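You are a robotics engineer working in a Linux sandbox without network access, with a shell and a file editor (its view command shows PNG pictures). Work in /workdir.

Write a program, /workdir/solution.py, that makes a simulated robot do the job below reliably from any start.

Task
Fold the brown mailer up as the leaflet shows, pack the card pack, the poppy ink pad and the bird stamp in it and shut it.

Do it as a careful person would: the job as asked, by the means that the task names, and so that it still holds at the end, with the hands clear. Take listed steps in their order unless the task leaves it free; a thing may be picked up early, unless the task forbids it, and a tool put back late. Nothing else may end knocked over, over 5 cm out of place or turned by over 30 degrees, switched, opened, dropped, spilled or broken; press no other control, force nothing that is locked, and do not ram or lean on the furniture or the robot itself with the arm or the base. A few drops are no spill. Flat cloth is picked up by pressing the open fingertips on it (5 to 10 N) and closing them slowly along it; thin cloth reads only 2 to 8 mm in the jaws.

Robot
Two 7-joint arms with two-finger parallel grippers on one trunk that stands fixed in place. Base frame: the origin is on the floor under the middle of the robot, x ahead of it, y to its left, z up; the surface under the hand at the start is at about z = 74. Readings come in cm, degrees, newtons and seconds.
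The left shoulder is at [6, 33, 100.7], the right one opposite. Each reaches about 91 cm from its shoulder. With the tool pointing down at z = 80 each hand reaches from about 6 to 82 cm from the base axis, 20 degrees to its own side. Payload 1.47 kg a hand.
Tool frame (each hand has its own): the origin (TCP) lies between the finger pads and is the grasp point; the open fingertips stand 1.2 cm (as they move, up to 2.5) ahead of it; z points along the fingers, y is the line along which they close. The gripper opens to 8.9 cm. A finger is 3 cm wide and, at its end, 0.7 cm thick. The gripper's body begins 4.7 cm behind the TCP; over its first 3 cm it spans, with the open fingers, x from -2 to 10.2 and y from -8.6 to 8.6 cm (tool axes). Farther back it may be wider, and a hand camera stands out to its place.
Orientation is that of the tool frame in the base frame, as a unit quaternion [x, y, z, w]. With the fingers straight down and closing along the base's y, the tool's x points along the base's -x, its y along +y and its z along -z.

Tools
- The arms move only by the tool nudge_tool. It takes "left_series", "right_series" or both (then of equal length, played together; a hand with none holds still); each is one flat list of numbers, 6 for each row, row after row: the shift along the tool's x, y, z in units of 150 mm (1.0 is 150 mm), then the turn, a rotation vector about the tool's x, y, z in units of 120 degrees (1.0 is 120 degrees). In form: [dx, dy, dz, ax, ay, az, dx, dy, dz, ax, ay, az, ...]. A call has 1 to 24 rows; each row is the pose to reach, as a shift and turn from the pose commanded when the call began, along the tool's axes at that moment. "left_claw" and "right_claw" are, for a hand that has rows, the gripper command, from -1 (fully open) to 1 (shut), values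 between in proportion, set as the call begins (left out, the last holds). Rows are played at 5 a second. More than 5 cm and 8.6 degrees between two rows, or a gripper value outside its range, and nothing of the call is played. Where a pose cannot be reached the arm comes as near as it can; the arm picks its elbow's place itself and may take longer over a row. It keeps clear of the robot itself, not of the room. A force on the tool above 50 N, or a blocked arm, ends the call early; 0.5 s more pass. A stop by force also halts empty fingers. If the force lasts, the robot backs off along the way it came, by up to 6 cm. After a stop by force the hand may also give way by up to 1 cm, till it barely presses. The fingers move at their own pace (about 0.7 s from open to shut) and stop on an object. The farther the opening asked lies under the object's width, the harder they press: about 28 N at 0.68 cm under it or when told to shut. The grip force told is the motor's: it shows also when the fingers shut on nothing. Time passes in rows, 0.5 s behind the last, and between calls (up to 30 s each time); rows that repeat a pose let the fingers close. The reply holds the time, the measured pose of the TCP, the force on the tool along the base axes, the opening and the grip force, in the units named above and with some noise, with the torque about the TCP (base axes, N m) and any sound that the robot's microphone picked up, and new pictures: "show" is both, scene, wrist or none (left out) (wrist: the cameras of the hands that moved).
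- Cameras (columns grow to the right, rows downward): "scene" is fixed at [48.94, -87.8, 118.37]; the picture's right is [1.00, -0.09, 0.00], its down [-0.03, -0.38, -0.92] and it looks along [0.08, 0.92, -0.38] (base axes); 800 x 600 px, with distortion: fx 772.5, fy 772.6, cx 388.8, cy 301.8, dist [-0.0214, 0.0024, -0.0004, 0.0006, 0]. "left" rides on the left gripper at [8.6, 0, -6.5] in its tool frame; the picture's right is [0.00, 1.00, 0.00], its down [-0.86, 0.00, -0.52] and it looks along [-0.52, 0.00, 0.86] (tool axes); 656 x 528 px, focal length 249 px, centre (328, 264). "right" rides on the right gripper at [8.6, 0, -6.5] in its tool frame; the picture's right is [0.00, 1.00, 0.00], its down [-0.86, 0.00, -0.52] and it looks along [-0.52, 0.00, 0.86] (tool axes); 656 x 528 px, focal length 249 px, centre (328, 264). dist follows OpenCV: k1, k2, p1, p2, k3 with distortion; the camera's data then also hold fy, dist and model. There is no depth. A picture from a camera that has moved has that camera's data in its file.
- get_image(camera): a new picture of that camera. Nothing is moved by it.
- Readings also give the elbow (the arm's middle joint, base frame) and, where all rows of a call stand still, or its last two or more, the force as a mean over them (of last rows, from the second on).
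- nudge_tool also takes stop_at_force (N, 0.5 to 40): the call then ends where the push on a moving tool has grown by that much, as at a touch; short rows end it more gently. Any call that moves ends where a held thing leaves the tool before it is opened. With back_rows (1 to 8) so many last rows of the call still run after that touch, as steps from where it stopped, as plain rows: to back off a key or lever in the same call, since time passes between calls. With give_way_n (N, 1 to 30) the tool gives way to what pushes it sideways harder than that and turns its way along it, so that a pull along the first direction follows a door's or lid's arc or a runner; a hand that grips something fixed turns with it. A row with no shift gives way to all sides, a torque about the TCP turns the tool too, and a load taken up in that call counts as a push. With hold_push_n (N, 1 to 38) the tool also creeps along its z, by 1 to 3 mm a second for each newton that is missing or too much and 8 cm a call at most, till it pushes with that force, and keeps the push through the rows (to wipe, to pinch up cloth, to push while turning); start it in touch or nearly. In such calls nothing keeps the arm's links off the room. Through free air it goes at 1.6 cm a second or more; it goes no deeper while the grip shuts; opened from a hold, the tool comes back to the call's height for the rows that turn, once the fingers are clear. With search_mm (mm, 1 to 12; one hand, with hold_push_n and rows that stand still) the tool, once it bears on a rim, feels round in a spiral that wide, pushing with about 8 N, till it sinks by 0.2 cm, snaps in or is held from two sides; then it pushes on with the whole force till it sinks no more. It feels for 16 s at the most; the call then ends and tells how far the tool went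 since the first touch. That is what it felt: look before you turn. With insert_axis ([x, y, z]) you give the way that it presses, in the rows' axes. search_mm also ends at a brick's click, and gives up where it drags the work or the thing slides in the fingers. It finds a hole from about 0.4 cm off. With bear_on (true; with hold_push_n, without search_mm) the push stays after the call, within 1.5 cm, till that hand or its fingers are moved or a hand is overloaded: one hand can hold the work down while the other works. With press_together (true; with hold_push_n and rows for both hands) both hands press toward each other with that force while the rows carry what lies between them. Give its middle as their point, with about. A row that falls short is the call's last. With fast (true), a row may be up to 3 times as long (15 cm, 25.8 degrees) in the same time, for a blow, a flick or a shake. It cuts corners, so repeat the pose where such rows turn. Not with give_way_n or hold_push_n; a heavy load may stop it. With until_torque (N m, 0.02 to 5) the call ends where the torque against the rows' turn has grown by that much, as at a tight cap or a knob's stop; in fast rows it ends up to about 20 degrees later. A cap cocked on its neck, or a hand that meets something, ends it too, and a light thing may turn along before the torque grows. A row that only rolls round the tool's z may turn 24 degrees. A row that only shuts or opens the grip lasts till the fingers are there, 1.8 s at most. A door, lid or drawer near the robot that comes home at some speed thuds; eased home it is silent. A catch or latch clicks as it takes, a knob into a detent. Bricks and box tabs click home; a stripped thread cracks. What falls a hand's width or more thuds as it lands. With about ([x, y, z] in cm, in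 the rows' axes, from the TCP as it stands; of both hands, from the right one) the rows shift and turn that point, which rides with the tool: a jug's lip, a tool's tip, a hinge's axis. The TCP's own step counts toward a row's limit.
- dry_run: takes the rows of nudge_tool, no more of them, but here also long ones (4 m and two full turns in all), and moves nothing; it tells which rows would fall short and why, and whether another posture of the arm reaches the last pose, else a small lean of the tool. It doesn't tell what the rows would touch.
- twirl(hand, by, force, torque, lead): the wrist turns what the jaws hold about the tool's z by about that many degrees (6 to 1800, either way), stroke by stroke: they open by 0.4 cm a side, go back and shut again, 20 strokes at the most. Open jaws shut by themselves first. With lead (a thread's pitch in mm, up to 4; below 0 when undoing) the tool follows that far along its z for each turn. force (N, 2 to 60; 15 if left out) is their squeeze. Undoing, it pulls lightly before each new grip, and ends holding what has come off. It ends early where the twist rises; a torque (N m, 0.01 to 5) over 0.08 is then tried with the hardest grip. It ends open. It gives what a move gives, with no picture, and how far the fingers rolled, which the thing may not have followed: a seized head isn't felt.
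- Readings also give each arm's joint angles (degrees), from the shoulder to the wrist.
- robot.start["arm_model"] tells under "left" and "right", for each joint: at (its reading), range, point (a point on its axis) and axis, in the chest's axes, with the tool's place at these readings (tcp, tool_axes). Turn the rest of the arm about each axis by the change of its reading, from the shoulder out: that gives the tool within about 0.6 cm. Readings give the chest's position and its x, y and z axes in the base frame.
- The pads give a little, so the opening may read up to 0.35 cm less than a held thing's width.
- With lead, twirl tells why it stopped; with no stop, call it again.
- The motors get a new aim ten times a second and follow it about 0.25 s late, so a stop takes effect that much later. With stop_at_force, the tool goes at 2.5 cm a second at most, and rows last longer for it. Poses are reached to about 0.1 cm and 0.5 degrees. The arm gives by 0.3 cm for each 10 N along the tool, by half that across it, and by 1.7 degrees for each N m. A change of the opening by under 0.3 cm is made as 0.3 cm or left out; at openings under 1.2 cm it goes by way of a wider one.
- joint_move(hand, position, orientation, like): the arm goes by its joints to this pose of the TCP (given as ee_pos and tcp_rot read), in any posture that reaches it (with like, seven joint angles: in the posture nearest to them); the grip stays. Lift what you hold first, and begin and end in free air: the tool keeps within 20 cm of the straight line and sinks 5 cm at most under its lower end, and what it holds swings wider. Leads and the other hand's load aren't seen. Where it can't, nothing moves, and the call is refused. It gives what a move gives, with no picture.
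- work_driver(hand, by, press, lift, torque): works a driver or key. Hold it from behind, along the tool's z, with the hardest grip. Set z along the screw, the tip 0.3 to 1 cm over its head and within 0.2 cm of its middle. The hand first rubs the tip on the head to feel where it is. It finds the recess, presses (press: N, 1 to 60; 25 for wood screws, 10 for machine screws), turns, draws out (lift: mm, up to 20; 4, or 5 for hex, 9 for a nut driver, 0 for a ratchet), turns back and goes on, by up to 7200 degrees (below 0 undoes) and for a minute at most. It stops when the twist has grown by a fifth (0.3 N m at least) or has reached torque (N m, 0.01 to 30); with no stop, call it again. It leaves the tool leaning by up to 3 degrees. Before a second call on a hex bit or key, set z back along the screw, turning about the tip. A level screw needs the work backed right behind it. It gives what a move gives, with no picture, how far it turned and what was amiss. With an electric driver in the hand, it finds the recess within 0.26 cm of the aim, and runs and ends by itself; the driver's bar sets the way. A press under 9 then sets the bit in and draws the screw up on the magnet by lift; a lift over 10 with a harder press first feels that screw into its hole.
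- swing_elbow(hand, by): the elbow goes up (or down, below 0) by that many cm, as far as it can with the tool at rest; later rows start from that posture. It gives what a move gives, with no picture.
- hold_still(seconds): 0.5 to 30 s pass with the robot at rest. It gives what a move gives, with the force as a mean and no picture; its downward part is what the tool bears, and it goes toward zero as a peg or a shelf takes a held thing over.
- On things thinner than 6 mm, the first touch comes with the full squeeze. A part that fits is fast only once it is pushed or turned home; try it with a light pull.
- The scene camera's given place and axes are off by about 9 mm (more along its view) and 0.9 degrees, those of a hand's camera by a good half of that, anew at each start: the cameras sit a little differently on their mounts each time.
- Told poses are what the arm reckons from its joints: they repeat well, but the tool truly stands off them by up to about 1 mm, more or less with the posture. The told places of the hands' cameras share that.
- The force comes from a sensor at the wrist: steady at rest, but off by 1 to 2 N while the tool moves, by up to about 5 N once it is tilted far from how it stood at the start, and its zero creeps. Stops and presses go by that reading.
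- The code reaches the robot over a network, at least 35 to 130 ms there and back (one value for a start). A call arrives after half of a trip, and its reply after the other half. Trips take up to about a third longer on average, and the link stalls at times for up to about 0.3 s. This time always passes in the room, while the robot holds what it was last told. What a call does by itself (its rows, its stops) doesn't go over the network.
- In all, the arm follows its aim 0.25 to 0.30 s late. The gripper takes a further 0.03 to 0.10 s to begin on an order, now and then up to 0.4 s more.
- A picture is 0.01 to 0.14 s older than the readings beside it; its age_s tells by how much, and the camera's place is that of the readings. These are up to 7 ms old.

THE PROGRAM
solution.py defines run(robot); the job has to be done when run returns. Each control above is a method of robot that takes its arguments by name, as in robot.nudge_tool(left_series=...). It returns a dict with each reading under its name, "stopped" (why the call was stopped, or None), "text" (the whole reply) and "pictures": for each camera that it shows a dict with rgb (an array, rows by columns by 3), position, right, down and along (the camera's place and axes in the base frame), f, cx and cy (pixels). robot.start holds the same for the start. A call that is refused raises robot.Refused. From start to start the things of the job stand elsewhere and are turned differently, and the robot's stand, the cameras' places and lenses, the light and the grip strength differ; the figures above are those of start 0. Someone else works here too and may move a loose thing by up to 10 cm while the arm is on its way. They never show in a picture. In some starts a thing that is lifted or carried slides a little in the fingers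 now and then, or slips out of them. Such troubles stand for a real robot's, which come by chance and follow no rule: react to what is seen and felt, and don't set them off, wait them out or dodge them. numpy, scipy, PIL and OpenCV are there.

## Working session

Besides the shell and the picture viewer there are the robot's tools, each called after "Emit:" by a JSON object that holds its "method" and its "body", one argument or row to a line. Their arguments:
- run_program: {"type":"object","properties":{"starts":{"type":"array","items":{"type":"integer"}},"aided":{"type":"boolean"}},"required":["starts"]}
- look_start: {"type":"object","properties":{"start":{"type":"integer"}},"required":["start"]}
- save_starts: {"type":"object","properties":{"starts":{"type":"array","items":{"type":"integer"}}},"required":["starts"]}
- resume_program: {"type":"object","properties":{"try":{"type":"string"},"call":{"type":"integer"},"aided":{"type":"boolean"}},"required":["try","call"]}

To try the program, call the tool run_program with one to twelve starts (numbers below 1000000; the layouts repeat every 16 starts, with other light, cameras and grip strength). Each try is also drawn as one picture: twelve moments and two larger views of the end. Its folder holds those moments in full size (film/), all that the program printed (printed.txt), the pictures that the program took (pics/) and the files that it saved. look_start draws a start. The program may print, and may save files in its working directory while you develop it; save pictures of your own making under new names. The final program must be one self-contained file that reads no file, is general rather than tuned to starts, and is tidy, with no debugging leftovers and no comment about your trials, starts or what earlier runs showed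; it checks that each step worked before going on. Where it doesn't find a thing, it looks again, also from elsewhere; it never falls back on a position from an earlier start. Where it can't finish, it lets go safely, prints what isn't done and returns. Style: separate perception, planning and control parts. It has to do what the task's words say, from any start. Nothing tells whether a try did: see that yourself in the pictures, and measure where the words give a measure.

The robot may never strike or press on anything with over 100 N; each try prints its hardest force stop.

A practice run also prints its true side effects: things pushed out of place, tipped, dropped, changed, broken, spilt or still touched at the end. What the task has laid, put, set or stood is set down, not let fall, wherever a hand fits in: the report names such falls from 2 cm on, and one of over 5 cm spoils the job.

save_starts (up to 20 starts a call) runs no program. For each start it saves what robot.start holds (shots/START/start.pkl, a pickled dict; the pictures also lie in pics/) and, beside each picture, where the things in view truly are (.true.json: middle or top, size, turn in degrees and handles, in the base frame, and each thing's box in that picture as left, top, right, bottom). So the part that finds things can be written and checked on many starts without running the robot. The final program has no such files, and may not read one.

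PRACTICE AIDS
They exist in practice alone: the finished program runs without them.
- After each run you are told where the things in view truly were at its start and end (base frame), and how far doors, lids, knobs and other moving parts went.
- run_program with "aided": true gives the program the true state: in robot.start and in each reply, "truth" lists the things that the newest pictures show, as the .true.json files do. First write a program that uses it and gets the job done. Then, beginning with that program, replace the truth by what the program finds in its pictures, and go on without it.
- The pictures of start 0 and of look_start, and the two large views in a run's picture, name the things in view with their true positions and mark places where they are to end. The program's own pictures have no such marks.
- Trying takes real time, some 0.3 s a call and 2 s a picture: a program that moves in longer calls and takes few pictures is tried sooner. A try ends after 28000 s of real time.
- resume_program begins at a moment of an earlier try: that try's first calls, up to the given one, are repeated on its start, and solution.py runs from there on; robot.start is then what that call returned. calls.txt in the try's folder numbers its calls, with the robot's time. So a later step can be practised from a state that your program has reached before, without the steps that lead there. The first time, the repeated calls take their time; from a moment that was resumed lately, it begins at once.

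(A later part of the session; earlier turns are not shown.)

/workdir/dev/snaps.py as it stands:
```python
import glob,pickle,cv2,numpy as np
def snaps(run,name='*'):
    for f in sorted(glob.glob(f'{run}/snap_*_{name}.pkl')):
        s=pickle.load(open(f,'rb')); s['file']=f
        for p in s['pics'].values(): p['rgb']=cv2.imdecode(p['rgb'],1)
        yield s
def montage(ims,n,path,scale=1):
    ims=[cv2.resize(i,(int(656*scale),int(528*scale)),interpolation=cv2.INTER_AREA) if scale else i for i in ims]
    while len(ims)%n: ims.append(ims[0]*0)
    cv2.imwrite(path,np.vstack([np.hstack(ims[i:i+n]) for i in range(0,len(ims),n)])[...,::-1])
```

```bash
cd /workdir && cat src/e_job.py dev/dbg2.py
```

```text
def require(condition, otherwise):
    if not condition:
        raise Trouble(otherwise)


def apart(first, second):
    """Distance in cm and turn in degrees between two frames on the table."""
    return np.linalg.norm(first.origin[:2] - second.origin[:2]), abs((first.yaw - second.yaw + 180) % 360 - 180)


class Job:
    """The steps of the job, each with its checks."""

    def __init__(self, robot):
        self.arms = Arms(robot)
        self.shoulder = np.add(robot.start["chest position"], robot.start["arm_model"]["right"]["point"][0])
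        self.mounts = {hand: np.zeros(6) for hand in HANDS}
        self.mailer = None
        self.bench = None
        self.stack = None

    @property
    def box(self):
        return self.mailer.frame

    def angle(self, hinge):
        return self.mailer.angles[hinge]

    # ---- looking

    def views(self, hands=HANDS):
        self.arms.wait(0.5)
        pictures = {hand: self.arms.picture(hand) for hand in hands}
        state = {hand: (self.arms.pose(hand), self.arms.opening(hand)) for hand in HANDS}
        return [View(hand, picture, self.mounts[hand], state) for hand, picture in pictures.items()]

    def expect(self, angles):
        self.mailer = self.mailer.folded(angles)

    def look(self, worked=None, doubt=10):
        """Finds the mailer anew. worked: the angles expected of the hinges just worked."""
        self.expect(worked or {})
        found = track_mailer(self.views(), self.mailer, dict.fromkeys(worked or {}, doubt))
        require(found, "the mailer is not to be seen where it should be")
        self.mailer = found
        return found.frame

    def survey(self):
        """Finds the flat blank and the table's edge, and the cameras' true mounts with them."""
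        arms = self.arms
        for hand, pose in survey_poses(*SEARCH_SPOTS[0])[0].items():
            arms.take_posture(hand, POSTURES[hand], pose)
        for spot in SEARCH_SPOTS:
            self.mounts = {hand: np.zeros(6) for hand in HANDS}
            arms.move({hand: [pose] for hand, pose in survey_poses(*spot)[0].items()}, openings=dict.fromkeys(HANDS, 0))
            views = self.views()
            mailer = search_place(views, Mailer(Frame(*spot, -90)), 22, 180)
            for poses in survey_poses(*np.clip(mailer.frame.origin[:2], (50, 12), (56, 24)))[1:]:
                arms.move({hand: [pose] for hand, pose in poses.items()})
                views += self.views()
            self.mailer = fit_mailer(views, mailer, {}, (20, 14, 10, 7, 5, 4, 3, 3), calibrate=True)
            if all(agreement(views[k:k + 2], self.mailer) > 0.8 for k in range(0, len(views), 2)):
                self.bench = find_table_edge(views, self.mailer)
                if self.bench:
                    return
        raise Trouble("the flat mailer was not found")

    # ---- the flat blank

    def place_blank(self):
        """Slides the blank under two fingertips to the table's edge."""
        arms, goal = self.arms, folding_place(self.bench)

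        def on(box, height, force=0):
            return {hand: [pressing(drag_pose(self.bench, box, hand, height), force)] for hand in HANDS}

        for _ in range(10):
            before = self.box
            arms.move(on(before, 9))
            box = self.look()
            off_across, off_edge, _ = np.abs(goal.local(box.origin))
            if off_across < 1.2 and off_edge < 0.6 and apart(box, goal)[1] < 3:
                return
            if apart(box, before)[0] > 5:
                continue
            arms.move(on(box, 1.5))
            arms.move(on(box, CARD, 8), step=0.7)
            frames = drag_frames(box, goal)
            arms.move({hand: [on(frame, CARD, 8)[hand][0] for frame in frames] for hand in HANDS})
            arms.move(on(frames[-1], 1.5))
            self.mailer = Mailer(goal, self.mailer.angles)
        raise Trouble("the blank would not slide to the table's edge")

    # ---- front and back walls

    def fold_back_wall(self):
        arms, box = self.arms, self.box
        arms.move({"left": [overhang_pose(box, 8), overhang_pose(box, 1.2)],
                   "right": [under_lid_pose(box, 20, 11), under_lid_pose(box, 19, 5)]}, openings={"left": 8.9})
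        arms.go("left", overhang_pose(box, see_saw_depth(box, self.bench)), step=0.4)
        self.mark("seesaw")
        arms.go("right", under_lid_pose(box, 18), under_lid_pose(box, 10.5), step=2)
        arms.go("left", overhang_pose(box, 1.5), step=0.6)
        arms.go("left", overhang_pose(box, 6), floor_hold_pose(box, 8), floor_hold_pose(box, 4))
        arms.go("left", pressing(floor_hold_pose(box, CARD), 24), step=1)
        box = self.look({"back wall": 20, "right lid wing": 15})
        require(self.angle("back wall") > 8, "the finger did not get under the lid")
        arms.go("right", *[behind_lid_pose(box, angle) for angle in (*range(24, 97, 6), *range(88, 51, -6))])
        self.mark("first")
        arms.go("left", floor_hold_pose(box, CARD), floor_hold_pose(box, 4))
        arms.go("left", box.touch("left", (-10, -2, 7), (-15, 0), 70, 6), wall_hold_pose(box, 5, -2),
                wall_hold_pose(box, 1, -2), opening=6)
        self.mark("before hold")
        arms.go("left", pressing(wall_hold_pose(box, CARD, -2), 20), step=1)
        box = self.look({"back wall": 52, "right lid wing": 7})
        arms.go("right", *[behind_lid_pose(box, angle) for angle in np.linspace(55, 143, 14)])
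        arms.wait(10)
        self.mark("held")
        arms.go("right", *[behind_lid_pose(box, angle) for angle in np.linspace(143, 62, 10)])
        arms.go("right", arms.aim["right"].backed(12), watch_pose(box, "right"))
        self.look({"back wall": 75})
        require(self.angle("back wall") > 60, "the back wall does not stay up")

    def fold_front_wall(self):
        arms, box = self.arms, self.box
        start = front_wall_pose(box, 0, 2.7)
        arms.move({"right": [*front_wall_approach(box), start.raised(7), start],
                   "left": [wall_hold_pose(box, 1, -2), wall_hold_pose(box, 1, 2)]})
        arms.go("left", pressing(wall_hold_pose(box, CARD, 2), 20), step=1)
        arms.go("right", *[front_wall_pose(box, angle) for angle in (*np.linspace(0, 56, 12), *np.linspace(63, 142, 11))])
        arms.wait(10)
        self.mark("held")
        arms.go("right", *[front_wall_pose(box, angle) for angle in np.linspace(138, 60, 8)])
        holder = wall_hold_pose(box, CARD, 2)
        arms.move({"left": [holder, holder.backed(8), watch_pose(box, "left")],
                   "right": [arms.aim["right"].backed(5), *front_wall_approach(box)[::-1], watch_pose(box, "right")]})
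        arms.take_posture("right", POSTURES["right"])
        self.look({"front wall": 82})
        require(self.angle("front wall") > 65, "the front wall does not stay up")

    def hold_front_wall(self, hand):
        arms, box = self.arms, self.box
        arms.go(hand, *pinch_approach(box, hand), pinch_pose(box, hand, along=-6.3), opening=4)
        require(arms.grip(hand, 0, 4) > 0.15, "the fingers missed the front wall")
        arms.go(hand, pressing(pinch_pose(box, hand), 4))
        self.expect({"front wall": 90})

    def leave_front_wall(self, hand):
        self.arms.grip(hand, 4)
        self.arms.go(hand, *pinch_approach(self.box, hand)[::-1], watch_pose(self.box, hand))

    # ---- ears

    def fold_ears(self, hand):
        arms = self.arms
        arms.go(hand, ear_approach(self.box, hand), opening=0)
        box = self.look()
        for end in (1, -1):
            reach, push, leave = ear_paths(box, hand, end)
            arms.go(hand, *reach)
            arms.go(hand, *push)
            arms.wait(3)
            self.mark("ear")
            arms.go(hand, *leave)
        arms.go(hand, watch_pose(box, hand))
        ears = (f"{hand} back ear", f"{hand} front ear")
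        self.look(dict.fromkeys(ears, 80))
        require(min(map(self.angle, ears)) > 55, f"a {hand} ear does not stay folded")

    def fold_all_ears(self):
        self.hold_front_wall("left")
        self.fold_ears("right")
        self.leave_front_wall("left")
        self.look({"front wall": 84}, 4)
        self.hold_front_wall("right")
        self.fold_ears("left")

    def square_walls(self):
        """Stands the back wall upright and keeps both walls so by their left ears."""
        arms, box = self.arms, self.box
        arms.go("left", box.hand("left", (-16, -2, 18), (-20, 0), 70))
        arms.take_posture("left", POSTURES["left"])
        arms.go("left", box.hand("left", (-14, -1, 14), (-10, -6)), ear_hold_pose(box, 10, -10.2),
                ear_hold_pose(box, 3, -10), opening=5)
        arms.go("left", *[ear_hold_pose(box, 1.2)] * 2, opening=2)
        arms.go("left", pressing(ear_hold_pose(box, 0.45), 8), step=0.5)
        self.mark("astride")
        arms.grip("right", 4)
        arms.go("right", *pinch_approach(box, "right")[::-1])
        arms.go("right", box.hand("right", (26, 12, 16), (55, 5), 90), behind_lid_pose(box, 58, 22),
                behind_lid_pose(box, 58), opening=0)
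        arms.go("right", *[behind_lid_pose(box, angle) for angle in (*np.linspace(60, 94, 6), 86)])
        self.mark("lid")
        arms.go("left", ear_hold_pose(box, 1.6))
        require(arms.grip("left", 0, 4) > 0.15, "the fingers missed the left ears")
        arms.go("right", behind_lid_pose(box, 76), behind_lid_pose(box, 76, 22), watch_pose(box, "right"))
        arms.take_posture("right", POSTURES["right"])
        self.expect({"left front ear": 90, "left back ear": 90})
        self.look({"front wall": 84, "back wall": 85}, 4)

    # ---- side walls

    def raise_side(self, hand, pivot, degrees):
        """The other hand tips the mailer so that a finger gets under the side and lifts it."""
        arms, other, wall = self.arms, OTHER[hand], SideWall(self.box, hand)
        seat = arms.aim[other]
        arms.move({other: [wall.tipping(seat, pivot, degrees)], hand: wall.beside_path()}, openings={hand: 0})
        self.mark("tipped")
        arms.go(hand, wall.pose(22, 3, 58, 90))
        arms.go(other, wall.tipping(seat, pivot, degrees / 2), seat)
        arms.go(hand, *wall.raising_path())
        self.expect({f"{hand} front ear": 90, f"{hand} back ear": 90})
        self.look({f"{hand} outer wall": 88}, 4)

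    def roll_side(self, hand):
        arms, wall = self.arms, SideWall(self.box, hand)
        arms.go(hand, *wall.creasing_path(), step=0.6)
        self.mark("creased")
        arms.go(hand, *wall.leaving_path())
        arms.go(hand, *wall.gathering_path(), opening=6)
        arms.go(hand, *wall.rolling_path(), step=1)
        self.mark("rolled")
        for opening, poses in wall.closing_moves():
            arms.go(hand, *poses, opening=opening)
        self.expect({f"{hand} outer wall": 90, f"{hand} wall top": 78, f"{hand} inner wall": 102})
        self.mark("closed")
        require(0.8 < arms.opening(hand) < 1.1, f"the {hand} side wall did not roll over the ears")

    def press_wall_home(self, hand):
        arms, wall = self.arms, SideWall(self.box, hand)
        arms.grip(hand, 2.5)
        arms.go(hand, wall.pose(9.5, 11, 0))
        arms.go(hand, wall.pose(9.5, 11, 0), wall.pose(9.5, 9, 0), opening=0)
        arms.go(hand, pressing(wall.pose(9.5, 7.6, 0), 18), step=0.6)
        self.mark("pressed")
        arms.go(hand, wall.pose(9.5, 10, 0), self.box.hand(hand, (SIDE[hand] * 16, -2, 16), (SIDE[hand] * 15, 0), 30),
                watch_pose(self.box, hand))
        self.expect({f"{hand} wall top": 87, f"{hand} inner wall": 93})

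    def fold_right_side(self):
        arms = self.arms
        self.raise_side("right", 25, 8)
        height = self.box.local(arms.pose("left").tip())[2]
        arms.go("left", pressing(ear_hold_pose(self.box, height - 0.2), 9), step=0.5)
        arms.go("left", pressing(ear_hold_pose(self.box, self.box.local(arms.pose("left").tip())[2]), 3))
        self.mark("screwed")
        self.roll_side("right")

    def fold_left_side(self):
        arms, box = self.arms, self.box
        arms.go("right", pressing(arms.aim["right"], 4))
        arms.grip("left", 3)
        arms.go("left", ear_hold_pose(box, 10), box.hand("left", (-16, 0, 15), (-15, 0), 20), watch_pose(box, "left"))
        self.look({"left front ear": 84, "left back ear": 80}, 5)
        self.raise_side("left", 9.98, 10)
        self.roll_side("left")
        self.press_wall_home("left")

    def slide_box(self):
        """The right hand, still on its side wall, takes the box to where both arms reach it."""
        arms, box, goal = self.arms, self.look(), packing_place(self.bench)
        held = arms.aim["right"]
        arms.go("right", Pose(goal.point(*box.local(held.place)), goal.axes @ box.axes.T @ held.axes), step=2)
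        self.mailer = Mailer(goal, self.mailer.angles)
        arms.go("left", watch_pose(goal, "left"))
        self.look()
        self.press_wall_home("right")
        self.look({"back wall": 87}, 3)

    # ---- packing

    def find(self, name, level):
        return find_thing(self.views(["right"])[0], name, level)

    def search(self, name):
        for pose in goods_search_poses():
            self.arms.take_posture("right", GOODS_POSTURE, pose)
            thing = self.find(name, TABLE + TRAY_FLOOR)
            if thing:
                return thing
        raise Trouble(f"the {name} was not found")

    def pick(self, name):
        arms = self.arms
        thing = self.search(name)
        for _ in range(5):
            grasp = plan_grasp(thing, GOODS[name], self.shoulder)
            require(grasp, f"the {name} is out of reach")
            arms.go("right", grasp.taking(7), opening=grasp.width + 1.8)
            seen = self.find(name, TABLE + TRAY_FLOOR) or self.search(name)
            near, thing = apart(seen, thing)[0] < 2, seen
            if near:
                grasp = plan_grasp(thing, GOODS[name], self.shoulder)
                arms.go("right", grasp.taking(3), opening=grasp.width + 1.8)
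                arms.go("right", grasp.taking(0.3), step=1, stop_at_force=8)
                if abs(arms.grip("right", grasp.width - 0.4) - grasp.width) < 0.25:
                    return grasp
                arms.grip("right", grasp.width + 1.8)
                arms.go("right", grasp.taking(7))
        raise Trouble(f"the {name} could not be gripped")

    def pack(self, name):
        arms, box = self.arms, self.box
        self.stack = self.stack or Frame(*box.point(0, 0.5, 0)[:2], box.yaw, TABLE + CARD)
        grasp = self.pick(name)
        self.mark("gripped")
        beside, above = (Frame(*box.point(across, -2, 0)[:2], box.yaw) for across in (20, 10))
        over = grasp.carrying(self.stack, TABLE + 10.5 - self.stack.origin[2])
        arms.go("right", grasp.taking(4.5), grasp.carrying(beside, 5), grasp.carrying(beside, 10.5), grasp.carrying(above, 10.5), over)
        self.mark("carried")
        require(arms.opening("right") > grasp.width - 0.25, f"the {name} slipped out")
        arms.go("right", grasp.carrying(self.stack, 1.5))
        arms.go("right", grasp.carrying(self.stack, -0.4), step=0.3, stop_at_force=4)
        self.mark("set")
        arms.grip("right", grasp.width + 1, 2)
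        arms.go("right", over)
        placed = self.find(name, self.stack.origin[2])
        arms.go("right", grasp.carrying(above, 11), grasp.carrying(beside, 14))
        require(placed and apart(placed, self.stack)[0] < 2, f"the {name} does not lie in the box")
        self.stack = Frame(*placed.origin[:2], box.yaw, placed.origin[2] + GOODS[name][2])

    # ---- the lid

    def fold_tuck_flap(self):
        arms = self.arms
        arms.go("right", watch_pose(self.box, "right"))
        self.look()
        self.hold_front_wall("left")
        box, back_wall = self.box, self.angle("back wall")
        start = tuck_pose(box, 0, back_wall)
        arms.go("right", *tuck_approach(box), start.backed(7), opening=6)
        arms.take_posture("right", TUCK_POSTURE)
        arms.go("right", start)
        require(arms.grip("right", 0, 4) > 0.15, "the fingers missed the tuck flap")
        arms.go("right", *[tuck_pose(box, angle, back_wall) for angle in np.linspace(7, 130, 18)])
        arms.wait(8)
        arms.go("right", *[tuck_pose(box, angle, back_wall) for angle in np.linspace(122, 75, 7)])
        arms.grip("right", 3)
        arms.go("right", arms.aim["right"].backed(7), box.hand("right", (24, 2, 22), (55, 0), 100))
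        arms.take_posture("right", POSTURES["right"])
        self.look({"tuck flap": 74})

    def fold_wing(self, hand):
        arms, box, side = self.arms, self.box, SIDE[hand]
        start = wing_pose(box, hand, 0, gap=2)
        arms.go(hand, box.hand(hand, (side * 24, 6, 17), (side * 58, 5), 90), start.backed(5), start, opening=0)
        arms.go(hand, *[wing_pose(box, hand, angle) for angle in np.linspace(10, 160, 15)])
        arms.wait(8)
        self.mark("wing")
        arms.go(hand, *[wing_pose(box, hand, angle, force=0) for angle in np.linspace(150, 80, 7)])
        arms.go(hand, box.hand(hand, (side * 22, 0, 16), (side * 55, 0), 90))
        self.look({f"{hand} lid wing": 94})

    def fold_wings(self):
        self.fold_wing("right")
        self.leave_front_wall("left")
        self.look()
        self.hold_front_wall("right")
        self.fold_wing("left")
        self.leave_front_wall("right")

    def shut_lid(self):
        arms, box = self.arms, self.look()
        lid = Lid(box)
        arms.go("right", box.hand("right", (17, -2, 14), (32, 0), 180), top_hold_pose(box, 3), top_hold_pose(box, 0.7),
                opening=0)
        arms.go("right", pressing(top_hold_pose(box, 0), 15), step=0.6)
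        arms.go("left", box.hand("left", (-18, -2, 27), (-10, 0), 200), lid.astride().backed(7), lid.astride(), opening=8.9)
        arms.go("left", *lid.tipping_path())
        arms.go("left", *[lid.by_rear_finger(lid.on_lid(37, 9.2), 15, Lid.OPENING)] * 2, opening=Lid.OPENING)
        for pose in lid.steering_path():
            arms.go("left", pose, step=0.5)
            self.mark("steer")
        arms.go("left", pressing(lid.shut(), 15), step=0.5)
        self.mark("pressed")
        arms.go("left", lid.shut().raised(2), step=0.5)
        arms.move({"left": [lid.shut().raised(10), box.hand("left", (-18, -2, 20), (-20, 0), 200), watch_pose(box, "left")],
                   "right": [top_hold_pose(box, 3), box.hand("right", (17, -2, 14), (32, 0), 180), watch_pose(box, "right")]})
        arms.wait(5)
        self.expect({"tuck flap": 90, "left lid wing": 90, "right lid wing": 90})
        self.look({"lid": 85}, 8)
        require(self.angle("lid") + self.angle("back wall") > 174, "the lid is not shut")

    def steps(self):
        return [("find the mailer", self.survey), ("slide the blank into place", self.place_blank),
                ("fold the back wall", self.fold_back_wall), ("fold the front wall", self.fold_front_wall),
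                ("fold the ears", self.fold_all_ears), ("square the walls", self.square_walls),
                ("fold the right side", self.fold_right_side), ("fold the left side", self.fold_left_side),
                ("slide the box", self.slide_box),
                *[(f"pack the {name}", lambda name=name: self.pack(name)) for name in GOODS],
                ("fold the tuck flap", self.fold_tuck_flap), ("fold the wings", self.fold_wings),
                ("shut the lid", self.shut_lid)]


# ---------------- dev only ----------------
import builtins, pickle, sys, traceback
MOCK=globals().get('MOCK')
def print(*a,**k):
    if MOCK: return builtins.print(*a,**k)
    with open('log.txt','a') as f: builtins.print(*a,file=f,**k)
def r1(v): return '['+' '.join(f'{x:.1f}' for x in v)+']'
def r0(v): return '['+' '.join(f'{x:.0f}' for x in v)+']'
SH={'front wall':'F','back wall':'B','left front ear':'lfe','right front ear':'rfe','left back ear':'lbe','right back ear':'rbe','left outer wall':'lo','left wall top':'lt','left inner wall':'li','right outer wall':'ro','right wall top':'rt','right inner wall':'ri','lid':'lid','left lid wing':'lw','right lid wing':'rw','tuck flap':'tk'}
TRUTH={}; SEEN=set(); OLD={}; EXTRA=[]; STEP=['']; N=[0,0]
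def note_truth(rep):
    for x in rep.get('truth') or []:
        n=x['name'].replace('brown mailer ',''); TRUTH[n]=x
        if rep.get('pictures'): SEEN.add(n)
_call=Arms.call
def _dbg_call(s,name,**a):
    rep=_call(s,name,**a); note_truth(rep); N[0]+=1
    for line in rep.get('text','').split('\n'):
        if line.strip() and not line.startswith(('t:','left_','right_','chest','left joints','right joints','truth','picture','taken')): EXTRA.append('<'+line[:75].replace('stopped in ','').replace('the ','')+'>')
    return rep
Arms.call=_dbg_call
def true_mailer():
    t=TRUTH['brown mailer']; return Mailer(Frame(*t['centre'][:2],t['yaw']),{k:v['now'] for k,v in TRUTH.items() if 'now' in v and k in PANELS})
def log(job,tag):
    arms=job.arms; o=f"{STEP[0]}:{tag} #{N[0]} t{arms.reply['t']:.0f}"
    m=true_mailer().frame if 'brown mailer' in TRUTH else job.mailer and job.box
    for h in HANDS if m else ():
        w=arms.opening(h); F=arms.force(h); P=m.local(arms.pose(h).tip(w))
        if abs(P[0])<16 or np.linalg.norm(F)>2: o+=f" |{h[0]}{r1(P)} F{r0(F@m.axes)}"+(f' w{w}' if w>.1 else '')
    if 'brown mailer' in TRUTH:
        cur={SH.get(k,k):round(v['now']) for k,v in TRUTH.items() if 'now' in v}
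        t=TRUTH['brown mailer']; cur['c']=(*t['centre'][:2],round(t['yaw']),t['tilt'])
        for g in GOODS:
            if g in TRUTH: cur[g.split()[-1]]=(*TRUTH[g]['centre'],round(TRUTH[g]['yaw']),TRUTH[g]['tilt'])
        ch={k:v for k,v in cur.items() if np.abs(np.subtract(v,OLD.get(k,0))).max()>(1 if k in SH.values() else .15)}
        OLD.update(ch); o+=' | '+' '.join(f'{k}={v}' for k,v in ch.items()).replace(', ',',')
    print(o,*EXTRA); EXTRA.clear()
Job.mark=lambda s,tag: log(s,tag)
LAST={}
_picture=Arms.picture
def _dbg_picture(s,c):
    p=_picture(s,c); LAST[c]=p; return p
Arms.picture=_dbg_picture
def save(job,tag,**more):
    if MOCK: return LAST.clear()
    N[1]+=1; pics={c:{**p,'rgb':cv2.imencode('.png',p['rgb'])[1]} for c,p in LAST.items()}; LAST.clear()
    pickle.dump({'pics':pics,'truth':dict(TRUTH),'seen':set(SEEN),'mounts':{h:m.copy() for h,m in job.mounts.items()},'step':STEP[0],'call':N[0],
      'bench':job.bench and (*job.bench.origin[:2],job.bench.yaw),'mailer':job.mailer and (*job.box.origin[:2],job.box.yaw,dict(job.mailer.angles)),
      'reply':{k:v for k,v in job.arms.reply.items() if k not in('pictures','truth','text','arm_model')},**more},open(f'snap_{N[1]:02d}_{tag}.pkl','wb')); SEEN.clear()
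_views=Job.views
def _dbg_views(s,hands=HANDS):
    v=_views(s,hands) if not MOCK else []
    if STEP[0]=='survey': save(s,'survey')
    return v
Job.views=_dbg_views
_track=track_mailer
def track_mailer(views,mailer,doubts):
    if MOCK: log(JOB[0],'look'); return mailer
    save(JOB[0],'look',doubts=doubts); found=_track(views,mailer,doubts); tag=f'look{N[1]}'
    if 'brown mailer' in TRUTH:
        T=true_mailer()
        if found:
            e=T.frame.local(found.frame.origin); dy=(found.frame.yaw-T.frame.yaw+180)%360-180
            tag+=f" e({e[0]:.1f},{e[1]:.1f},{dy:.0f}) a{agreement(views,found):.2f} "+' '.join(f'{SH[k]}{found.angles[k]-T.angles[k]:+.0f}' for k in SH if abs(found.angles[k]-T.angles[k])>(2.5 if k in doubts or k.endswith('t wall') or k=='back wall' else 8))
        else: tag+=' LOST'
        if USE_TRUTH: found=T
    elif found: tag+=f" ({found.frame.origin[0]:.1f},{found.frame.origin[1]:.1f},{found.frame.yaw:.0f}) a{agreement(views,found):.2f} "+' '.join(f'{SH[k]}={found.angles[k]:.0f}' for k in doubts)
    else: tag+=' LOST'
    log(JOB[0],tag); return found
_find=Job.find
def _dbg_find(s,name,level):
    if MOCK: return Frame(*MOCK_GOODS[name],level) if level==TABLE+TRAY_FLOOR else s.stack
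    g=_find(s,name,level); save(s,'find',name=name,level=level); t=TRUTH.get(name); tag=f'find{N[1]} '
    if t:
        tag+='LOST' if g is None else f"e({g.origin[0]-t['centre'][0]:.1f},{g.origin[1]-t['centre'][1]:.1f},{(g.yaw-t['yaw']+90)%180-90:.0f})"
        if USE_TRUTH: g=Frame(*t['centre'][:2],t['yaw'],level)
    else: tag+='LOST' if g is None else f"({g.origin[0]:.1f},{g.origin[1]:.1f},{g.yaw:.0f})"
    log(s,tag); return g
Job.find=_dbg_find
JOB=[]; USE_TRUTH=True; FIRST=0; STOP=99; STATE=None
def run(robot):
    job=Job(robot); JOB.append(job); note_truth(robot.start)
    if STATE:
        job.mounts={h:np.array(v) for h,v in STATE['mounts'].items()}; job.bench=Frame(*STATE['bench']); job.mailer=Mailer(Frame(*STATE['mailer'][:3]),STATE['mailer'][3]); N[0]=STATE['call']
        job.stack=STATE.get('stack') and Frame(*STATE['stack'])
        for h,(p,R) in STATE['aim'].items(): job.arms.aim[h]=Pose(p,np.array(R))
    try:
        for k,(name,step) in enumerate(job.steps()):
            if not FIRST<=k<STOP: continue
            STEP[0]='survey' if k==0 else str(k)
            if k and not MOCK: pickle.dump({'mounts':{h:v.tolist() for h,v in job.mounts.items()},'bench':[*map(float,job.bench.origin[:2]),float(job.bench.yaw)],'mailer':[*map(float,job.box.origin[:2]),float(job.box.yaw),{n:float(v) for n,v in job.mailer.angles.items()}],'call':N[0],
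                'stack':job.stack and [*map(float,job.stack.origin[:2]),float(job.stack.yaw),float(job.stack.origin[2])],'aim':{h:(p.place.tolist(),p.axes.tolist()) for h,p in job.arms.aim.items()}},open(f'state_{k}.pkl','wb'))
            step()
        log(job,'DONE')
    except Trouble as e:
        print('TROUBLE',str(e)[:200],r0(job.arms.reply['left_joint angles']),r0(job.arms.reply['right_joint angles']),'line',[f.lineno for f in traceback.extract_tb(sys.exc_info()[2])][1:3])
        if not MOCK:
            for c in ('scene',*HANDS): job.arms.picture(c)
            save(job,'abort'); log(job,'ABORT')
```

```bash
cd /workdir && cat src/c_see.py; cat dev/vis.py
```

```text
# ======================================================================
# Perception
# ======================================================================

NAMES = list(PANELS)
MAP_ORIGIN = np.array([-26.0, -15.0])
MAP_SCALE = 20


def panel_map():
    """The number of the panel at each spot of the flat blank, -1 beside it."""
    numbers = np.full((50 * MAP_SCALE, 52 * MAP_SCALE), -1, np.int16)
    for number, (*_, outline) in enumerate(PANELS.values()):
        cv2.fillPoly(numbers, [np.round((np.array(outline) - MAP_ORIGIN) * MAP_SCALE).astype(np.int32)], number)
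    return numbers


def panel_rims(spacing=0.6):
    """Spots along the panels' rims in the flat blank: panel number, place, direction, way outward."""
    rims = []
    for number, (*_, outline) in enumerate(PANELS.values()):
        corners = np.column_stack([outline, np.full(len(outline), CARD / 2)])
        for first, second in zip(corners, np.roll(corners, -1, axis=0)):
            along = unit(second - first)
            count = int(np.linalg.norm(second - first) / spacing)
            rims += [(number, first + (second - first) * (k + 0.5) / count, along, np.cross(along, UP))
                     for k in range(count)]
    return [np.array(column) for column in zip(*rims)]


def hangs_on(name, hinge):
    return name is not None and (name == hinge or hangs_on(PANELS[name][0], hinge))


PANEL_MAP = panel_map()
RIM_PANEL, RIM_PLACE, RIM_ALONG, RIM_OUTWARD = panel_rims()
MOVES_WITH = {hinge: np.array([hangs_on(name, hinge) for name in NAMES]) for hinge in NAMES}


def hand_outline(opening, own):
    """Corner lists, in the tool frame, of convex pieces that cover a hand."""
    def slab(x_from, x_to, y_from, y_to, z):
        return [(x, y, z) for x in (x_from, x_to) for y in (y_from, y_to)]

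    tip, pad = tip_ahead(opening), opening / 2
    pieces = [slab(-2, 2.4, -5.3, 5.3, -4.5) + slab(-4.7, 4, -5.3, 5.3, -10)]
    for side in (-1, 1):
        root = slab(-1.5, 1.5, side * pad, side * (pad + 1.6), tip - 3.4)
        pieces.append(root + slab(-1.5, 1.5, side * pad, side * (pad + 0.8), tip))
        pieces.append(root + slab(-1.5, 1.5, side * pad / 2, side * (pad + 4.2), tip - 6.5))
    if not own:
        pieces.append(slab(-4.7, 4.7, -5.3, 5.3, -10) + slab(-5, 5, -5, 5, -32))
        pieces.append(slab(7, 10.5, -1.8, 1.8, -5.5) + slab(3, 11.5, -1.8, 1.8, -13))
    return [np.array(piece) for piece in pieces]


class View:
    """A hand camera's picture. mount is the camera's shift and turn from its
    told place; hands maps each hand to its pose and opening."""

    def __init__(self, hand, picture, mount, hands):
        self.hand, self.mount = hand, mount
        self.told = Pose(picture["position"], np.column_stack([picture[key] for key in ("right", "down", "along")]))
        self.focal, self.centre = picture["f"], np.array([picture["cx"], picture["cy"]])
        self.colour = np.log(cv2.GaussianBlur(picture["rgb"].astype(np.float32), (0, 0), 0.7) + 4)
        self.warmth = self.colour[..., 0] - self.colour[..., 2]
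        self.brown = np.clip((self.warmth - 0.15) / 0.5, 0, 1)
        self.light = self.colour[..., :2].mean(axis=2)
        self.update()
        hidden = np.zeros(self.light.shape, np.uint8)
        for name, (pose, opening) in hands.items():
            for piece in hand_outline(opening, own=name == hand):
                pixels, depth = self.project(piece @ pose.axes.T + pose.place)
                if depth.max() > 0:
                    cv2.fillConvexPoly(hidden, cv2.convexHull(pixels.astype(np.int32)), 1)
        self.clear = 1 - cv2.dilate(hidden, np.ones((13, 13), np.uint8)).astype(np.float32)

    def update(self):
        self.place = self.told.place + self.told.axes @ self.mount[:3]
        self.axes = self.told.axes @ Rotation.from_rotvec(np.radians(self.mount[3:])).as_matrix()

    def project(self, points):
        local = (points - self.place) @ self.axes
        return self.centre + self.focal * local[..., :2] / np.maximum(local[..., 2:], 0.5), local[..., 2]

    def rays(self, pixels):
        """Directions through the pixels, one unit long along the camera's axis."""
        return np.concatenate([(pixels - self.centre) / self.focal, np.ones_like(pixels[..., :1])], -1) @ self.axes.T

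    @staticmethod
    def read(image, pixels):
        spots = pixels.astype(np.float32).reshape(len(pixels), -1, 2)
        return cv2.remap(image, spots, None, cv2.INTER_LINEAR).reshape(pixels.shape[:-1] + image.shape[2:])


def first_hits(view, pixels, turns, shifts):
    """How deep the mailer lies behind each pixel; infinite beside it."""
    starts = np.einsum("pi,pij->pj", view.place - shifts, turns)[:, None]
    rays = view.rays(pixels) @ turns
    depth = (CARD / 2 - starts[..., 2]) / np.where(np.abs(rays[..., 2]) > 1e-6, rays[..., 2], 1e-6)
    spots = (starts[..., :2] + depth[..., None] * rays[..., :2] - MAP_ORIGIN) * MAP_SCALE
    spots = np.clip(spots + 0.5, 0, np.array(PANEL_MAP.shape[::-1]) - 1).astype(int)
    hit = (PANEL_MAP[spots[..., 1], spots[..., 0]] == np.arange(len(turns))[:, None]) & (depth > 0)
    return np.where(hit, depth, np.inf).min(axis=0)


class Rims:
    """The rims of the mailer that a view should show, against the room (outer)
    or against card that lies farther off."""

    def __init__(self, view, mailer):
        turns, shifts = mailer.placed()
        own = turns[RIM_PANEL]
        points, along, outward = (np.einsum("nij,nj->ni", own, column) for column in (RIM_PLACE, RIM_ALONG, RIM_OUTWARD))
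        points += shifts[RIM_PANEL]
        across = np.cross(along, points - view.place)
        across *= np.sign((across * outward).sum(1))[:, None] / np.linalg.norm(across, axis=1)[:, None]
        pixels, depth = view.project(points)
        normals = (across @ view.axes)[:, :2]
        stretch = np.linalg.norm(normals, axis=1)
        normals /= stretch[:, None]
        front = first_hits(view, pixels, turns, shifts)
        behind = np.min([first_hits(view, view.project(points + gap * across)[0], turns, shifts)
                         for gap in (0.3, 0.6)], axis=0)
        faces = own[:, :, 2]
        points += faces * np.sign((faces * across).sum(1))[:, None] * CARD / 2
        pixels = view.project(points)[0]
        sight = np.abs((along * (points - view.place)).sum(1)) / np.linalg.norm(points - view.place, axis=1)
        keep = (depth > 3) & (front > depth - 0.4) & (behind > depth + 1.5) & (sight < 0.97)
        keep &= view.read(view.clear, pixels) > 0.99
        self.view = view
        self.panels, self.points, self.across = RIM_PANEL[keep], points[keep], across[keep]
        self.pixels, self.normals, self.outer = pixels[keep], normals[keep], np.isinf(behind[keep])
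        self.scale = view.focal / (depth * stretch)[keep]

    def steps(self, reach):
        """How much the picture looks like each rim at whole pixels' distances from it."""
        offsets = np.arange(-reach - 2, reach + 3)
        line = self.pixels[:, None] + offsets[None, :, None] * self.normals[:, None]
        sideways = (self.normals[:, ::-1] * (1.5, -1.5))[:, None]
        brown, light = (sum(self.view.read(image, line + k * sideways) for k in (-1, 0, 1)) / 3
                        for image in (self.view.brown, self.view.light))
        brown, light = ((row[:, :-4] + row[:, 1:-3] - row[:, 3:-1] - row[:, 4:]) / 2 for row in (brown, light))
        clear = self.view.read(self.view.clear, line[:, 2:-2]) > 0.99
        return np.where(self.outer[:, None], brown, np.abs(light) * 2) * clear

    def match(self, reach):
        """How many pixels farther out each rim is seen, and how surely (0 to 1)."""
        steps = self.steps(reach + 1)
        middle = steps[:, 1:-1]
        offsets = np.arange(-reach, reach + 1)
        peaks = np.where((middle >= steps[:, :-2]) & (middle >= steps[:, 2:]), np.minimum(middle, 0.6), 0)
        best = (peaks * (1 - 0.6 * (offsets / reach) ** 2)).argmax(axis=1)
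        before, top, after = (steps[np.arange(len(best)), best + k] for k in range(3))
        finer = np.clip((after - before) / np.maximum(4 * top - 2 * before - 2 * after, 1e-6), -0.5, 0.5)
        sure = np.clip((peaks[np.arange(len(best)), best] - 0.1) / 0.4, 0, 1)
        return offsets[best] + finer, sure

    def slopes(self, mailer, hinges):
        """Pixels that each rim moves outward per cm or degree of the mailer's x, y
        and yaw, of the hinges, and of the camera's mount."""
        def turning(axis, pivot):
            return np.radians((np.cross(axis, self.points - pivot) * self.across).sum(1))

        turns, shifts = mailer.placed()
        columns = [self.across[:, 0], self.across[:, 1], turning(UP, mailer.frame.origin)]
        for name in hinges:
            number, (_, hinge, axis, _) = NAMES.index(name), PANELS[name]
            pivot = turns[number] @ (*hinge, CARD / 2) + shifts[number]
            columns.append(turning(turns[number] @ (*axis, 0), pivot) * MOVES_WITH[name][self.panels])
        columns += [-self.across @ axis for axis in self.view.axes.T]
        columns += [-turning(axis, self.view.place) for axis in self.view.axes.T]
        return np.column_stack(columns) * self.scale[:, None]


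def search_place(views, mailer, reach, swing):
    """The mailer, moved and turned to where its outline best parts brown from the rest."""
    for step, turn_step in ((2.0, 6.0), (0.7, 2.0)):
        shifts = np.mgrid[-reach:reach + 0.1:step, -reach:reach + 0.1:step, 0:1].reshape(3, -1).T
        yaws = np.arange(-swing, swing + 0.1, turn_step)
        scores = np.zeros((len(yaws), len(shifts)))
        for view in views:
            rims = Rims(view, mailer)
            points, across = rims.points[rims.outer][::3], rims.across[rims.outer][::3]
            pairs = np.array([points - step * across, points + step * across]) - mailer.frame.origin
            for number, yaw in enumerate(yaws if len(points) else []):
                pixels, _ = view.project(pairs @ turn_about(UP, yaw).T + mailer.frame.origin + shifts[:, None, None])
                brown, clear = view.read(view.brown, pixels), view.read(view.clear, pixels)
                scores[number] += ((brown[:, 0] - brown[:, 1]) * clear.prod(axis=1)).sum(axis=1)
        best_yaw, best_shift = np.unravel_index(scores.argmax(), scores.shape)
        mailer = mailer.moved(*shifts[best_shift, :2], yaws[best_yaw])
        reach, swing = 1.4 * step, turn_step
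    return mailer


def fit_mailer(views, mailer, doubts, reaches=(14, 10, 7, 5, 4, 3, 3), calibrate=False):
    """Fits the mailer's place, the hinges in doubts (name: degrees of doubt) and, if
    asked, the cameras' mounts to the rims in the views."""
    hinges = list(doubts)
    size = 3 + len(hinges)
    prior = np.array([2, 2, 6, *doubts.values()] + ([0.5] * 3 + [0.6] * 3) * 2, float) ** -2
    gone = np.zeros(size + 12)
    free = size + 12 * calibrate
    for reach in reaches:
        normal, pull = np.diag(prior), -prior * gone
        for view in views:
            rims = Rims(view, mailer)
            if not len(rims.points):
                continue
            offsets, sure = rims.match(reach)
            weights = 0.25 * sure * np.where(rims.outer, 1, 0.5) / (1 + (offsets / (0.4 * reach)) ** 2)
            slopes = rims.slopes(mailer, hinges)
            used = np.r_[:size, size + 6 * HANDS.index(view.hand) + np.arange(6)]
            normal[np.ix_(used, used)] += slopes.T @ (slopes * weights[:, None])
            pull[used] += slopes.T @ (weights * offsets)
        change = np.zeros_like(gone)
        change[:free] = np.linalg.solve(normal[:free, :free], pull[:free])
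        gone += change
        mailer = mailer.moved(*change[:3]).folded({name: mailer.angles[name] + more
                                                   for name, more in zip(hinges, change[3:])})
        for hand, mount in {view.hand: view.mount for view in views}.items():
            mount += change[size + 6 * HANDS.index(hand):][:6]
        for view in views:
            view.update()
    return mailer


def agreement(views, mailer):
    """The share of the mailer's outline that the views show where it should be."""
    found = []
    for view in views:
        rims = Rims(view, mailer)
        if len(rims.points):
            found += list(rims.steps(3).max(axis=1)[rims.outer] > 0.3)
    return sum(found) / max(len(found), 40)


def search_angle(views, mailer, hinge, doubt):
    """The mailer with this hinge at the angle whose rims the views show best."""
    def score(angle):
        total = -0.5 * ((angle - mailer.angles[hinge]) / doubt) ** 2
        for view in views:
            rims = Rims(view, mailer.folded({hinge: angle}))
            if len(rims.points):
                total += (np.clip(rims.steps(3).max(axis=1), 0, 0.5) - 0.25)[MOVES_WITH[hinge][rims.panels]].sum()
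        return total

    angles = mailer.angles[hinge] + np.arange(-2.5, 2.51, 0.2) * doubt
    return mailer.folded({hinge: max(angles, key=score)})


def track_mailer(views, mailer, doubts):
    """The mailer as the views show it, starting from a guess, or None. doubts
    holds, in degrees, how little is known of the hinges that were just worked."""
    all_doubts = dict.fromkeys(NAMES[1:], 2.0) | doubts
    found = []
    for moved in (False, True):
        guess = search_place(views, mailer, 12, 24) if moved else mailer
        for hinge, doubt in doubts.items():
            guess = search_angle(views, guess, hinge, doubt)
        guess = fit_mailer(views, guess, all_doubts)
        found.append((agreement(views, guess), moved, guess))
        if found[-1][0] > 0.8:
            break
    share, _, best = max(found)
    return best if share > 0.6 else None


def find_table_edge(views, mailer):
    """Axes on the table's front edge: the straight step in colour nearest to the mailer's middle."""
    middle = mailer.frame.origin
    ahead, aside = np.arange(-32, 4, 0.1), np.arange(-36, 36.1, 1.5)
    found = []
    for yaw in np.arange(-100, -79.9, 0.5):
        frame = Frame(middle[0], middle[1], yaw)
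        points = middle + aside[:, None, None] * frame.axes[:, 0] + ahead[:, None] * frame.axes[:, 1]
        steps, counts = 0, 0
        for view in views:
            pixels, _ = view.project(points)
            colour = view.read(view.colour, pixels)
            bare = (view.read(view.clear, pixels) > 0.99) & (view.read(view.brown, pixels) < 0.4)
            valid = bare[:, :-12] & bare[:, 12:]
            steps += (np.minimum(np.abs(colour[:, 4:-8] - colour[:, 8:-4]).max(axis=2), 0.5) * valid).sum(axis=0)
            counts += valid.sum(axis=0)
        found.append(steps / (counts + 20))
    found = np.array(found)
    best = found.max(axis=0)
    if best.max() < 0.15:
        return None
    last = np.flatnonzero(best > 0.7 * best.max())[-1]
    place = last - best[last::-1][:10].argmax()
    yaw = -100 + 0.5 * found[:, place].argmax()
    return Frame(*Frame(middle[0], middle[1], yaw).point(0, ahead[place + 6], 0)[:2], yaw)


def ramp(values, low, high):
    return np.clip((values - low) / (high - low), 0, 1)


def colour_maps(view, name):
    """Where the picture has the colour that gives this thing away, and where any of its colours."""
    red, green, blue = np.moveaxis(view.colour, -1, 0)
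    lit = ramp(view.colour.max(axis=2), 3.0, 3.4)
    if name == "card pack":
        telling = ramp(blue - red, 0.2, 0.5) * lit
        plain = ramp(view.warmth, 0.55, 0.4)
        usual = np.median(view.light[view.clear > 0])
        return telling, np.maximum(telling, plain * ramp(view.light - usual, 0.15, 0.4))
    if name == "poppy ink pad":
        telling = ramp(red - green, 0.6, 0.9) * lit
    else:
        telling = ramp(green - blue - 2 * (red - green), 0.02, 0.16) * ramp(view.warmth, 0.4, 0.6) * lit
    return telling, telling


def block_scores(view, colours, size, places, yaws, margin):
    """How well blocks with their feet at these places part the colours from the rest."""
    length, width, height = size
    shares = np.linspace(-0.85, 0.85, 7)
    rim = np.array([(s * length / 2, k * width / 2, 0) for s in (-1, 1) for k in shares]
                   + [(k * length / 2, s * width / 2, 0) for s in (-1, 1) for k in shares])
    outward = np.repeat([(-1, 0, 0), (1, 0, 0), (0, -1, 0), (0, 1, 0)], len(shares), axis=0)
    scores = []
    for yaw in yaws:
        turn = turn_about(UP, yaw).T
        points, ways = places[:, None] + rim @ turn, outward @ turn
        points[..., 2] += height * (((view.place - points) * ways).sum(axis=2) < 0)
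        pixels, _ = view.project(points[:, None] + np.array([-margin, margin])[:, None, None] * ways)
        inner, outer = np.moveaxis(view.read(colours, pixels), 1, 0)
        clear = view.read(view.clear, pixels).prod(axis=1)
        scores.append(((inner - outer) * clear + 0.3 * (1 - clear)).mean(axis=1))
    return np.array(scores)


def find_thing(view, name, level):
    """The axes of one of the goods that lies with its foot at this level, or None."""
    size = GOODS[name]
    telling, colours = colour_maps(view, name)
    blobs = cv2.morphologyEx((telling * view.clear > 0.5).astype(np.uint8), cv2.MORPH_CLOSE, np.ones((7, 7), np.uint8))
    _, _, stats, middles = cv2.connectedComponentsWithStats(blobs)
    best_score, best = 0.6, None
    for area, ray in zip(stats[1:, cv2.CC_STAT_AREA], view.rays(middles[1:])):
        depth = (level + size[2] - view.place[2]) / min(ray[2], -1e-6)
        if depth > 70 or not 2 < area * (depth / view.focal) ** 2 < 150:
            continue
        place, yaw = np.append((view.place + depth * ray)[:2], level), 90.0
        for reach, step, swing, turn_step, margin in ((5, 0.5, 90, 10, 0.45), (0.6, 0.15, 10, 2.5, 0.25)):
            places = place + np.mgrid[-reach:reach + 0.01:step, -reach:reach + 0.01:step, 0:1].reshape(3, -1).T
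            yaws = yaw + np.arange(-swing, swing + 0.1, turn_step)
            scores = block_scores(view, colours, size, places, yaws, margin)
            weights = np.maximum(scores - scores.max() + 0.03, 0) if step < 0.5 else 1.0 * (scores == scores.max())
            if step < 0.5:
                place, yaw = np.average(places, 0, weights.sum(axis=0)), np.average(yaws, 0, weights.sum(axis=1))
            else:
                row, column = np.unravel_index(scores.argmax(), scores.shape)
                place, yaw = places[column], yaws[row]
        if scores.max() > best_score:
            best_score, best = scores.max(), Frame(place[0], place[1], yaw, level)
    return best
import sys,glob,time; sys.path.insert(0,'/workdir/dev')
from snaps import *
import os
for f in os.environ.get('SRC','a_geo c_see').split(): exec(open(f'/workdir/src/{f}.py').read())
def views_of(s,mounts,cams=HANDS):
    r=s['reply']; hands={h:(Pose(r[h+'_ee_pos'],Rotation.from_quat(r[h+'_tcp_rot']).as_matrix()),r[h+'_width']) for h in HANDS}
    return [View(h,s['pics'][h],mounts[h],hands) for h in cams if h in s['pics']]
def true_mailer(s):
    T=s['truth']; t=T['brown mailer']
    return Mailer(Frame(*t['centre'][:2],t['yaw']),{k:v['now'] for k,v in T.items() if 'now' in v and k in PANELS})
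def overlay(view,m,z=2,reach=4):
    im=np.exp(view.colour)-4; im=np.clip(255*(np.clip(im,0,255)/255)**.8,0,255); im[view.clear<.5]=im[view.clear<.5]*.7+(0,0,50)
    im=cv2.resize(im.astype(np.uint8),None,fx=z,fy=z,interpolation=cv2.INTER_CUBIC); r=Rims(view,m)
    if len(r.points):
        off,sure=r.match(reach)
        for p,o,su in zip(r.pixels,r.outer,sure): cv2.circle(im,tuple(np.round((p+.5)*z-.5).astype(int).tolist()),1 if z<2 else 2,((0,255,0) if o else (0,255,255)) if su>.3 else (255,0,0) if o else (255,0,255),-1)
    return im
def err(m,t): return np.r_[t.frame.local(m.frame.origin)[:2],(m.frame.yaw-t.frame.yaw+180)%360-180]
```

```bash
cd /workdir && ls runs | grep 042; grep -E '^(2|3|5|6|7|8):|TROUBLE' runs/042_start1/log.txt | cut -c1-330
```

```text
042_start0
042_start1
042_start13
042_start15
042_start7
042_start9
2:seesaw #32 t42 |l[0.1 -11.5 -1.0] F[0 0 4] w8.93 | F=-5 c=(51.4,25.6,-90,23)
2:look7 e(-0.1,0.1,0) a0.91  #39 t50 |l[-1.0 -0.7 0.3] F[-3 -4 22] w8.93 |r[10.4 19.8 4.3] F[1 -0 -2] | F=1 B=18 lid=6 rw=22 c=(51.8,25.6,-89,0)
2:first #40 t55 |l[-1.0 -0.7 0.3] F[-3 -3 21] w8.93 |r[9.4 16.3 10.6] F[1 0 -1] | B=53 lid=3 rw=13
2:before hold #42 t60 |l[-14.0 -0.4 2.2] F[1 1 0] w5.96 |r[10.1 18.7 10.6] F[-0 1 -0] | B=44 rw=9 c=(49.8,26.9,-91,0)
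2:look8 e(0.0,0.1,-0) a0.91 rw+3 #46 t63 |l[-14.1 -0.3 1.4] F[3 -6 30] w6.17 |r[10.2 18.8 10.7] F[-0 0 -0] | 
2:held #48 t78 |l[-14.1 -0.6 1.4] F[3 -6 30] w6.12 |r[9.7 -4.2 10.3] F[-0 1 1] | rbe=-2 lbe=-9 lid=8 rw=13 c=(49.7,26.9,-92,0)
2:look9 e(0.1,0.1,1) a0.99  #53 t85 |l[-14.1 -0.5 1.4] F[3 -6 30] w6.12 | B=76 lbe=-1 lid=1 rw=9
3:held #58 t110 |l[-15.1 2.4 1.4] F[4 -4 27] w6.12 |r[-4.5 -3.3 3.1] F[0 -3 4] | F=138 rfe=-5 lfe=-5 c=(49.8,27.1,-91,0) <row 3 (left hand): held thing left tool; commanded p>
3:look10 e(0.0,0.0,0) a1.00  #65 t121 | F=82 rfe=-1 lfe=-1 <row 4 (left hand): held thing left tool; commanded p>
5:astride #113 t198 |l[-9.6 -0.2 0.3] F[-1 -3 7] w1.96 |r[4.4 -6.1 3.7] F[-1 0 4] w0.29 | lbe=81
5:lid #117 t209 |l[-9.5 -0.2 0.3] F[-1 -2 7] w1.96 |r[9.4 8.1 14.5] F[-0 0 -0] | F=82 B=86
5:look16 e(-0.1,0.1,-0) a0.94  #124 t217 |l[-9.6 -0.1 1.5] F[-0 -0 1] w0.32 | lfe=90 lbe=90
6:tipped #125 t220 |l[-10.3 0.0 3.7] F[-0 0 -0] w0.32 | F=77 lfe=86 lo=5 B=76 lbe=84 c=(49.2,26.9,-94,7)
6:look17 e(0.1,0.1,0) a0.90 ro-7 rt-13 #131 t226 |l[-9.8 -0.7 2.0] F[-2 -1 10] w0.36 |r[10.4 0.0 9.6] F[0 0 0] | F=80 rfe=89 ro=87 rt=13 lo=1 ri=3 B=88 rbe=89 lbe=86 c=(49.9,27.0,-95,0)
6:screwed #133 t229 |l[-9.6 -0.6 2.0] F[-1 -2 4] w0.32 |r[10.2 -0.1 9.6] F[0 0 0] | lfe=89 lbe=89 c=(50.2,26.8,-96,0)
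6:creased #134 t232 |l[-9.6 -0.6 2.0] F[-2 -2 4] w0.32 |r[6.9 -0.5 7.3] F[1 -0 5] | rfe=94 ro=90 rt=67 ri=40 lid=-1 c=(50.1,26.9,-97,0)
6:rolled #137 t238 |l[-9.6 -0.7 2.0] F[0 -0 4] w0.32 |r[7.1 -0.9 3.9] F[-0 -0 2] w6.04 | rt=69 ri=54 c=(50.3,26.8,-96,0)
6:closed #141 t243 |l[-9.4 -0.6 1.9] F[-1 -1 3] w0.32 |r[9.5 -1.0 1.6] F[-1 1 2] w0.92 | F=82 rfe=90 rt=59 ri=121 c=(50.4,27.0,-95,0)
7:look18 e(-0.0,-0.0,0) a0.76 rt+18 ri-17 #147 t251 |r[9.5 -1.1 1.6] F[1 -2 4] w0.92 | lfe=83 ri=119 lbe=77
7:tipped #148 t254 |r[9.6 -1.1 1.7] F[-0 0 4] w0.92 | c=(50.3,26.9,-95,10)
7:look19 e(0.3,0.0,1) a0.72 lo-11 #154 t260 |l[-10.6 -0.5 9.5] F[-1 0 0] |r[9.5 -1.0 1.6] F[1 -0 6] w0.92 | lfe=89 rt=61 lo=89 lt=4 li=3 lbe=90 c=(50.3,27.0,-95,0)
7:creased #155 t264 |l[-7.2 -0.4 7.1] F[-1 1 7] |r[9.5 -1.0 1.6] F[2 -1 5] w0.92 | lt=70 li=43
7:rolled #158 t270 |l[-7.2 -0.6 3.8] F[0 0 2] w6.04 |r[9.5 -1.1 1.6] F[1 -1 6] w0.92 | li=53
7:closed #163 t277 |l[-9.5 -0.6 1.7] F[1 -1 3] w0.92 |r[9.6 -1.0 1.6] F[0 -0 3] w0.92 | lt=61 li=119 c=(50.5,27.0,-95,0) <row 2 (left hand): held thing left tool; commanded p>
7:pressed #167 t282 |l[-9.4 -0.6 7.8] F[1 -5 21] |r[9.5 -1.1 1.5] F[-1 -0 3] w0.92 | lfe=85 lo=50 lt=42 li=74 lbe=84
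8:look20 LOST #171 t287 |r[9.6 -1.1 1.5] F[-0 0 3] w0.92 | lt=38 B=86 li=64
8:look21 e(0.1,0.0,1) a0.92  #176 t292 |r[9.5 -1.0 1.5] F[1 -1 6] w0.92 | lfe=83 c=(54.7,15.0,-90,0)
8:pressed #180 t298 |r[9.5 0.6 7.1] F[1 -2 5] w0.92 | rt=58 lo=48 ri=122 B=82 c=(53.7,15.1,-90,37)
8:look22 LOST #184 t303 |l[9.6 -43.1 13.9] F[-0 0 0] |r[9.5 2.8 13.9] F[0 -0 -1] w0.92 | lbe=79 c=(63.3,-5.1,180,86)
TROUBLE left hand out of reach, approached as far as the arm can: row 12 (row 12: joint 1 at its end (1 is at the shoulder); short by 2.6 cm and 6.0 degrees) [176 -68 -119 42 -35 88 25] [52 -10 -0 149 -77 35 116] line [1308, 1123]
```

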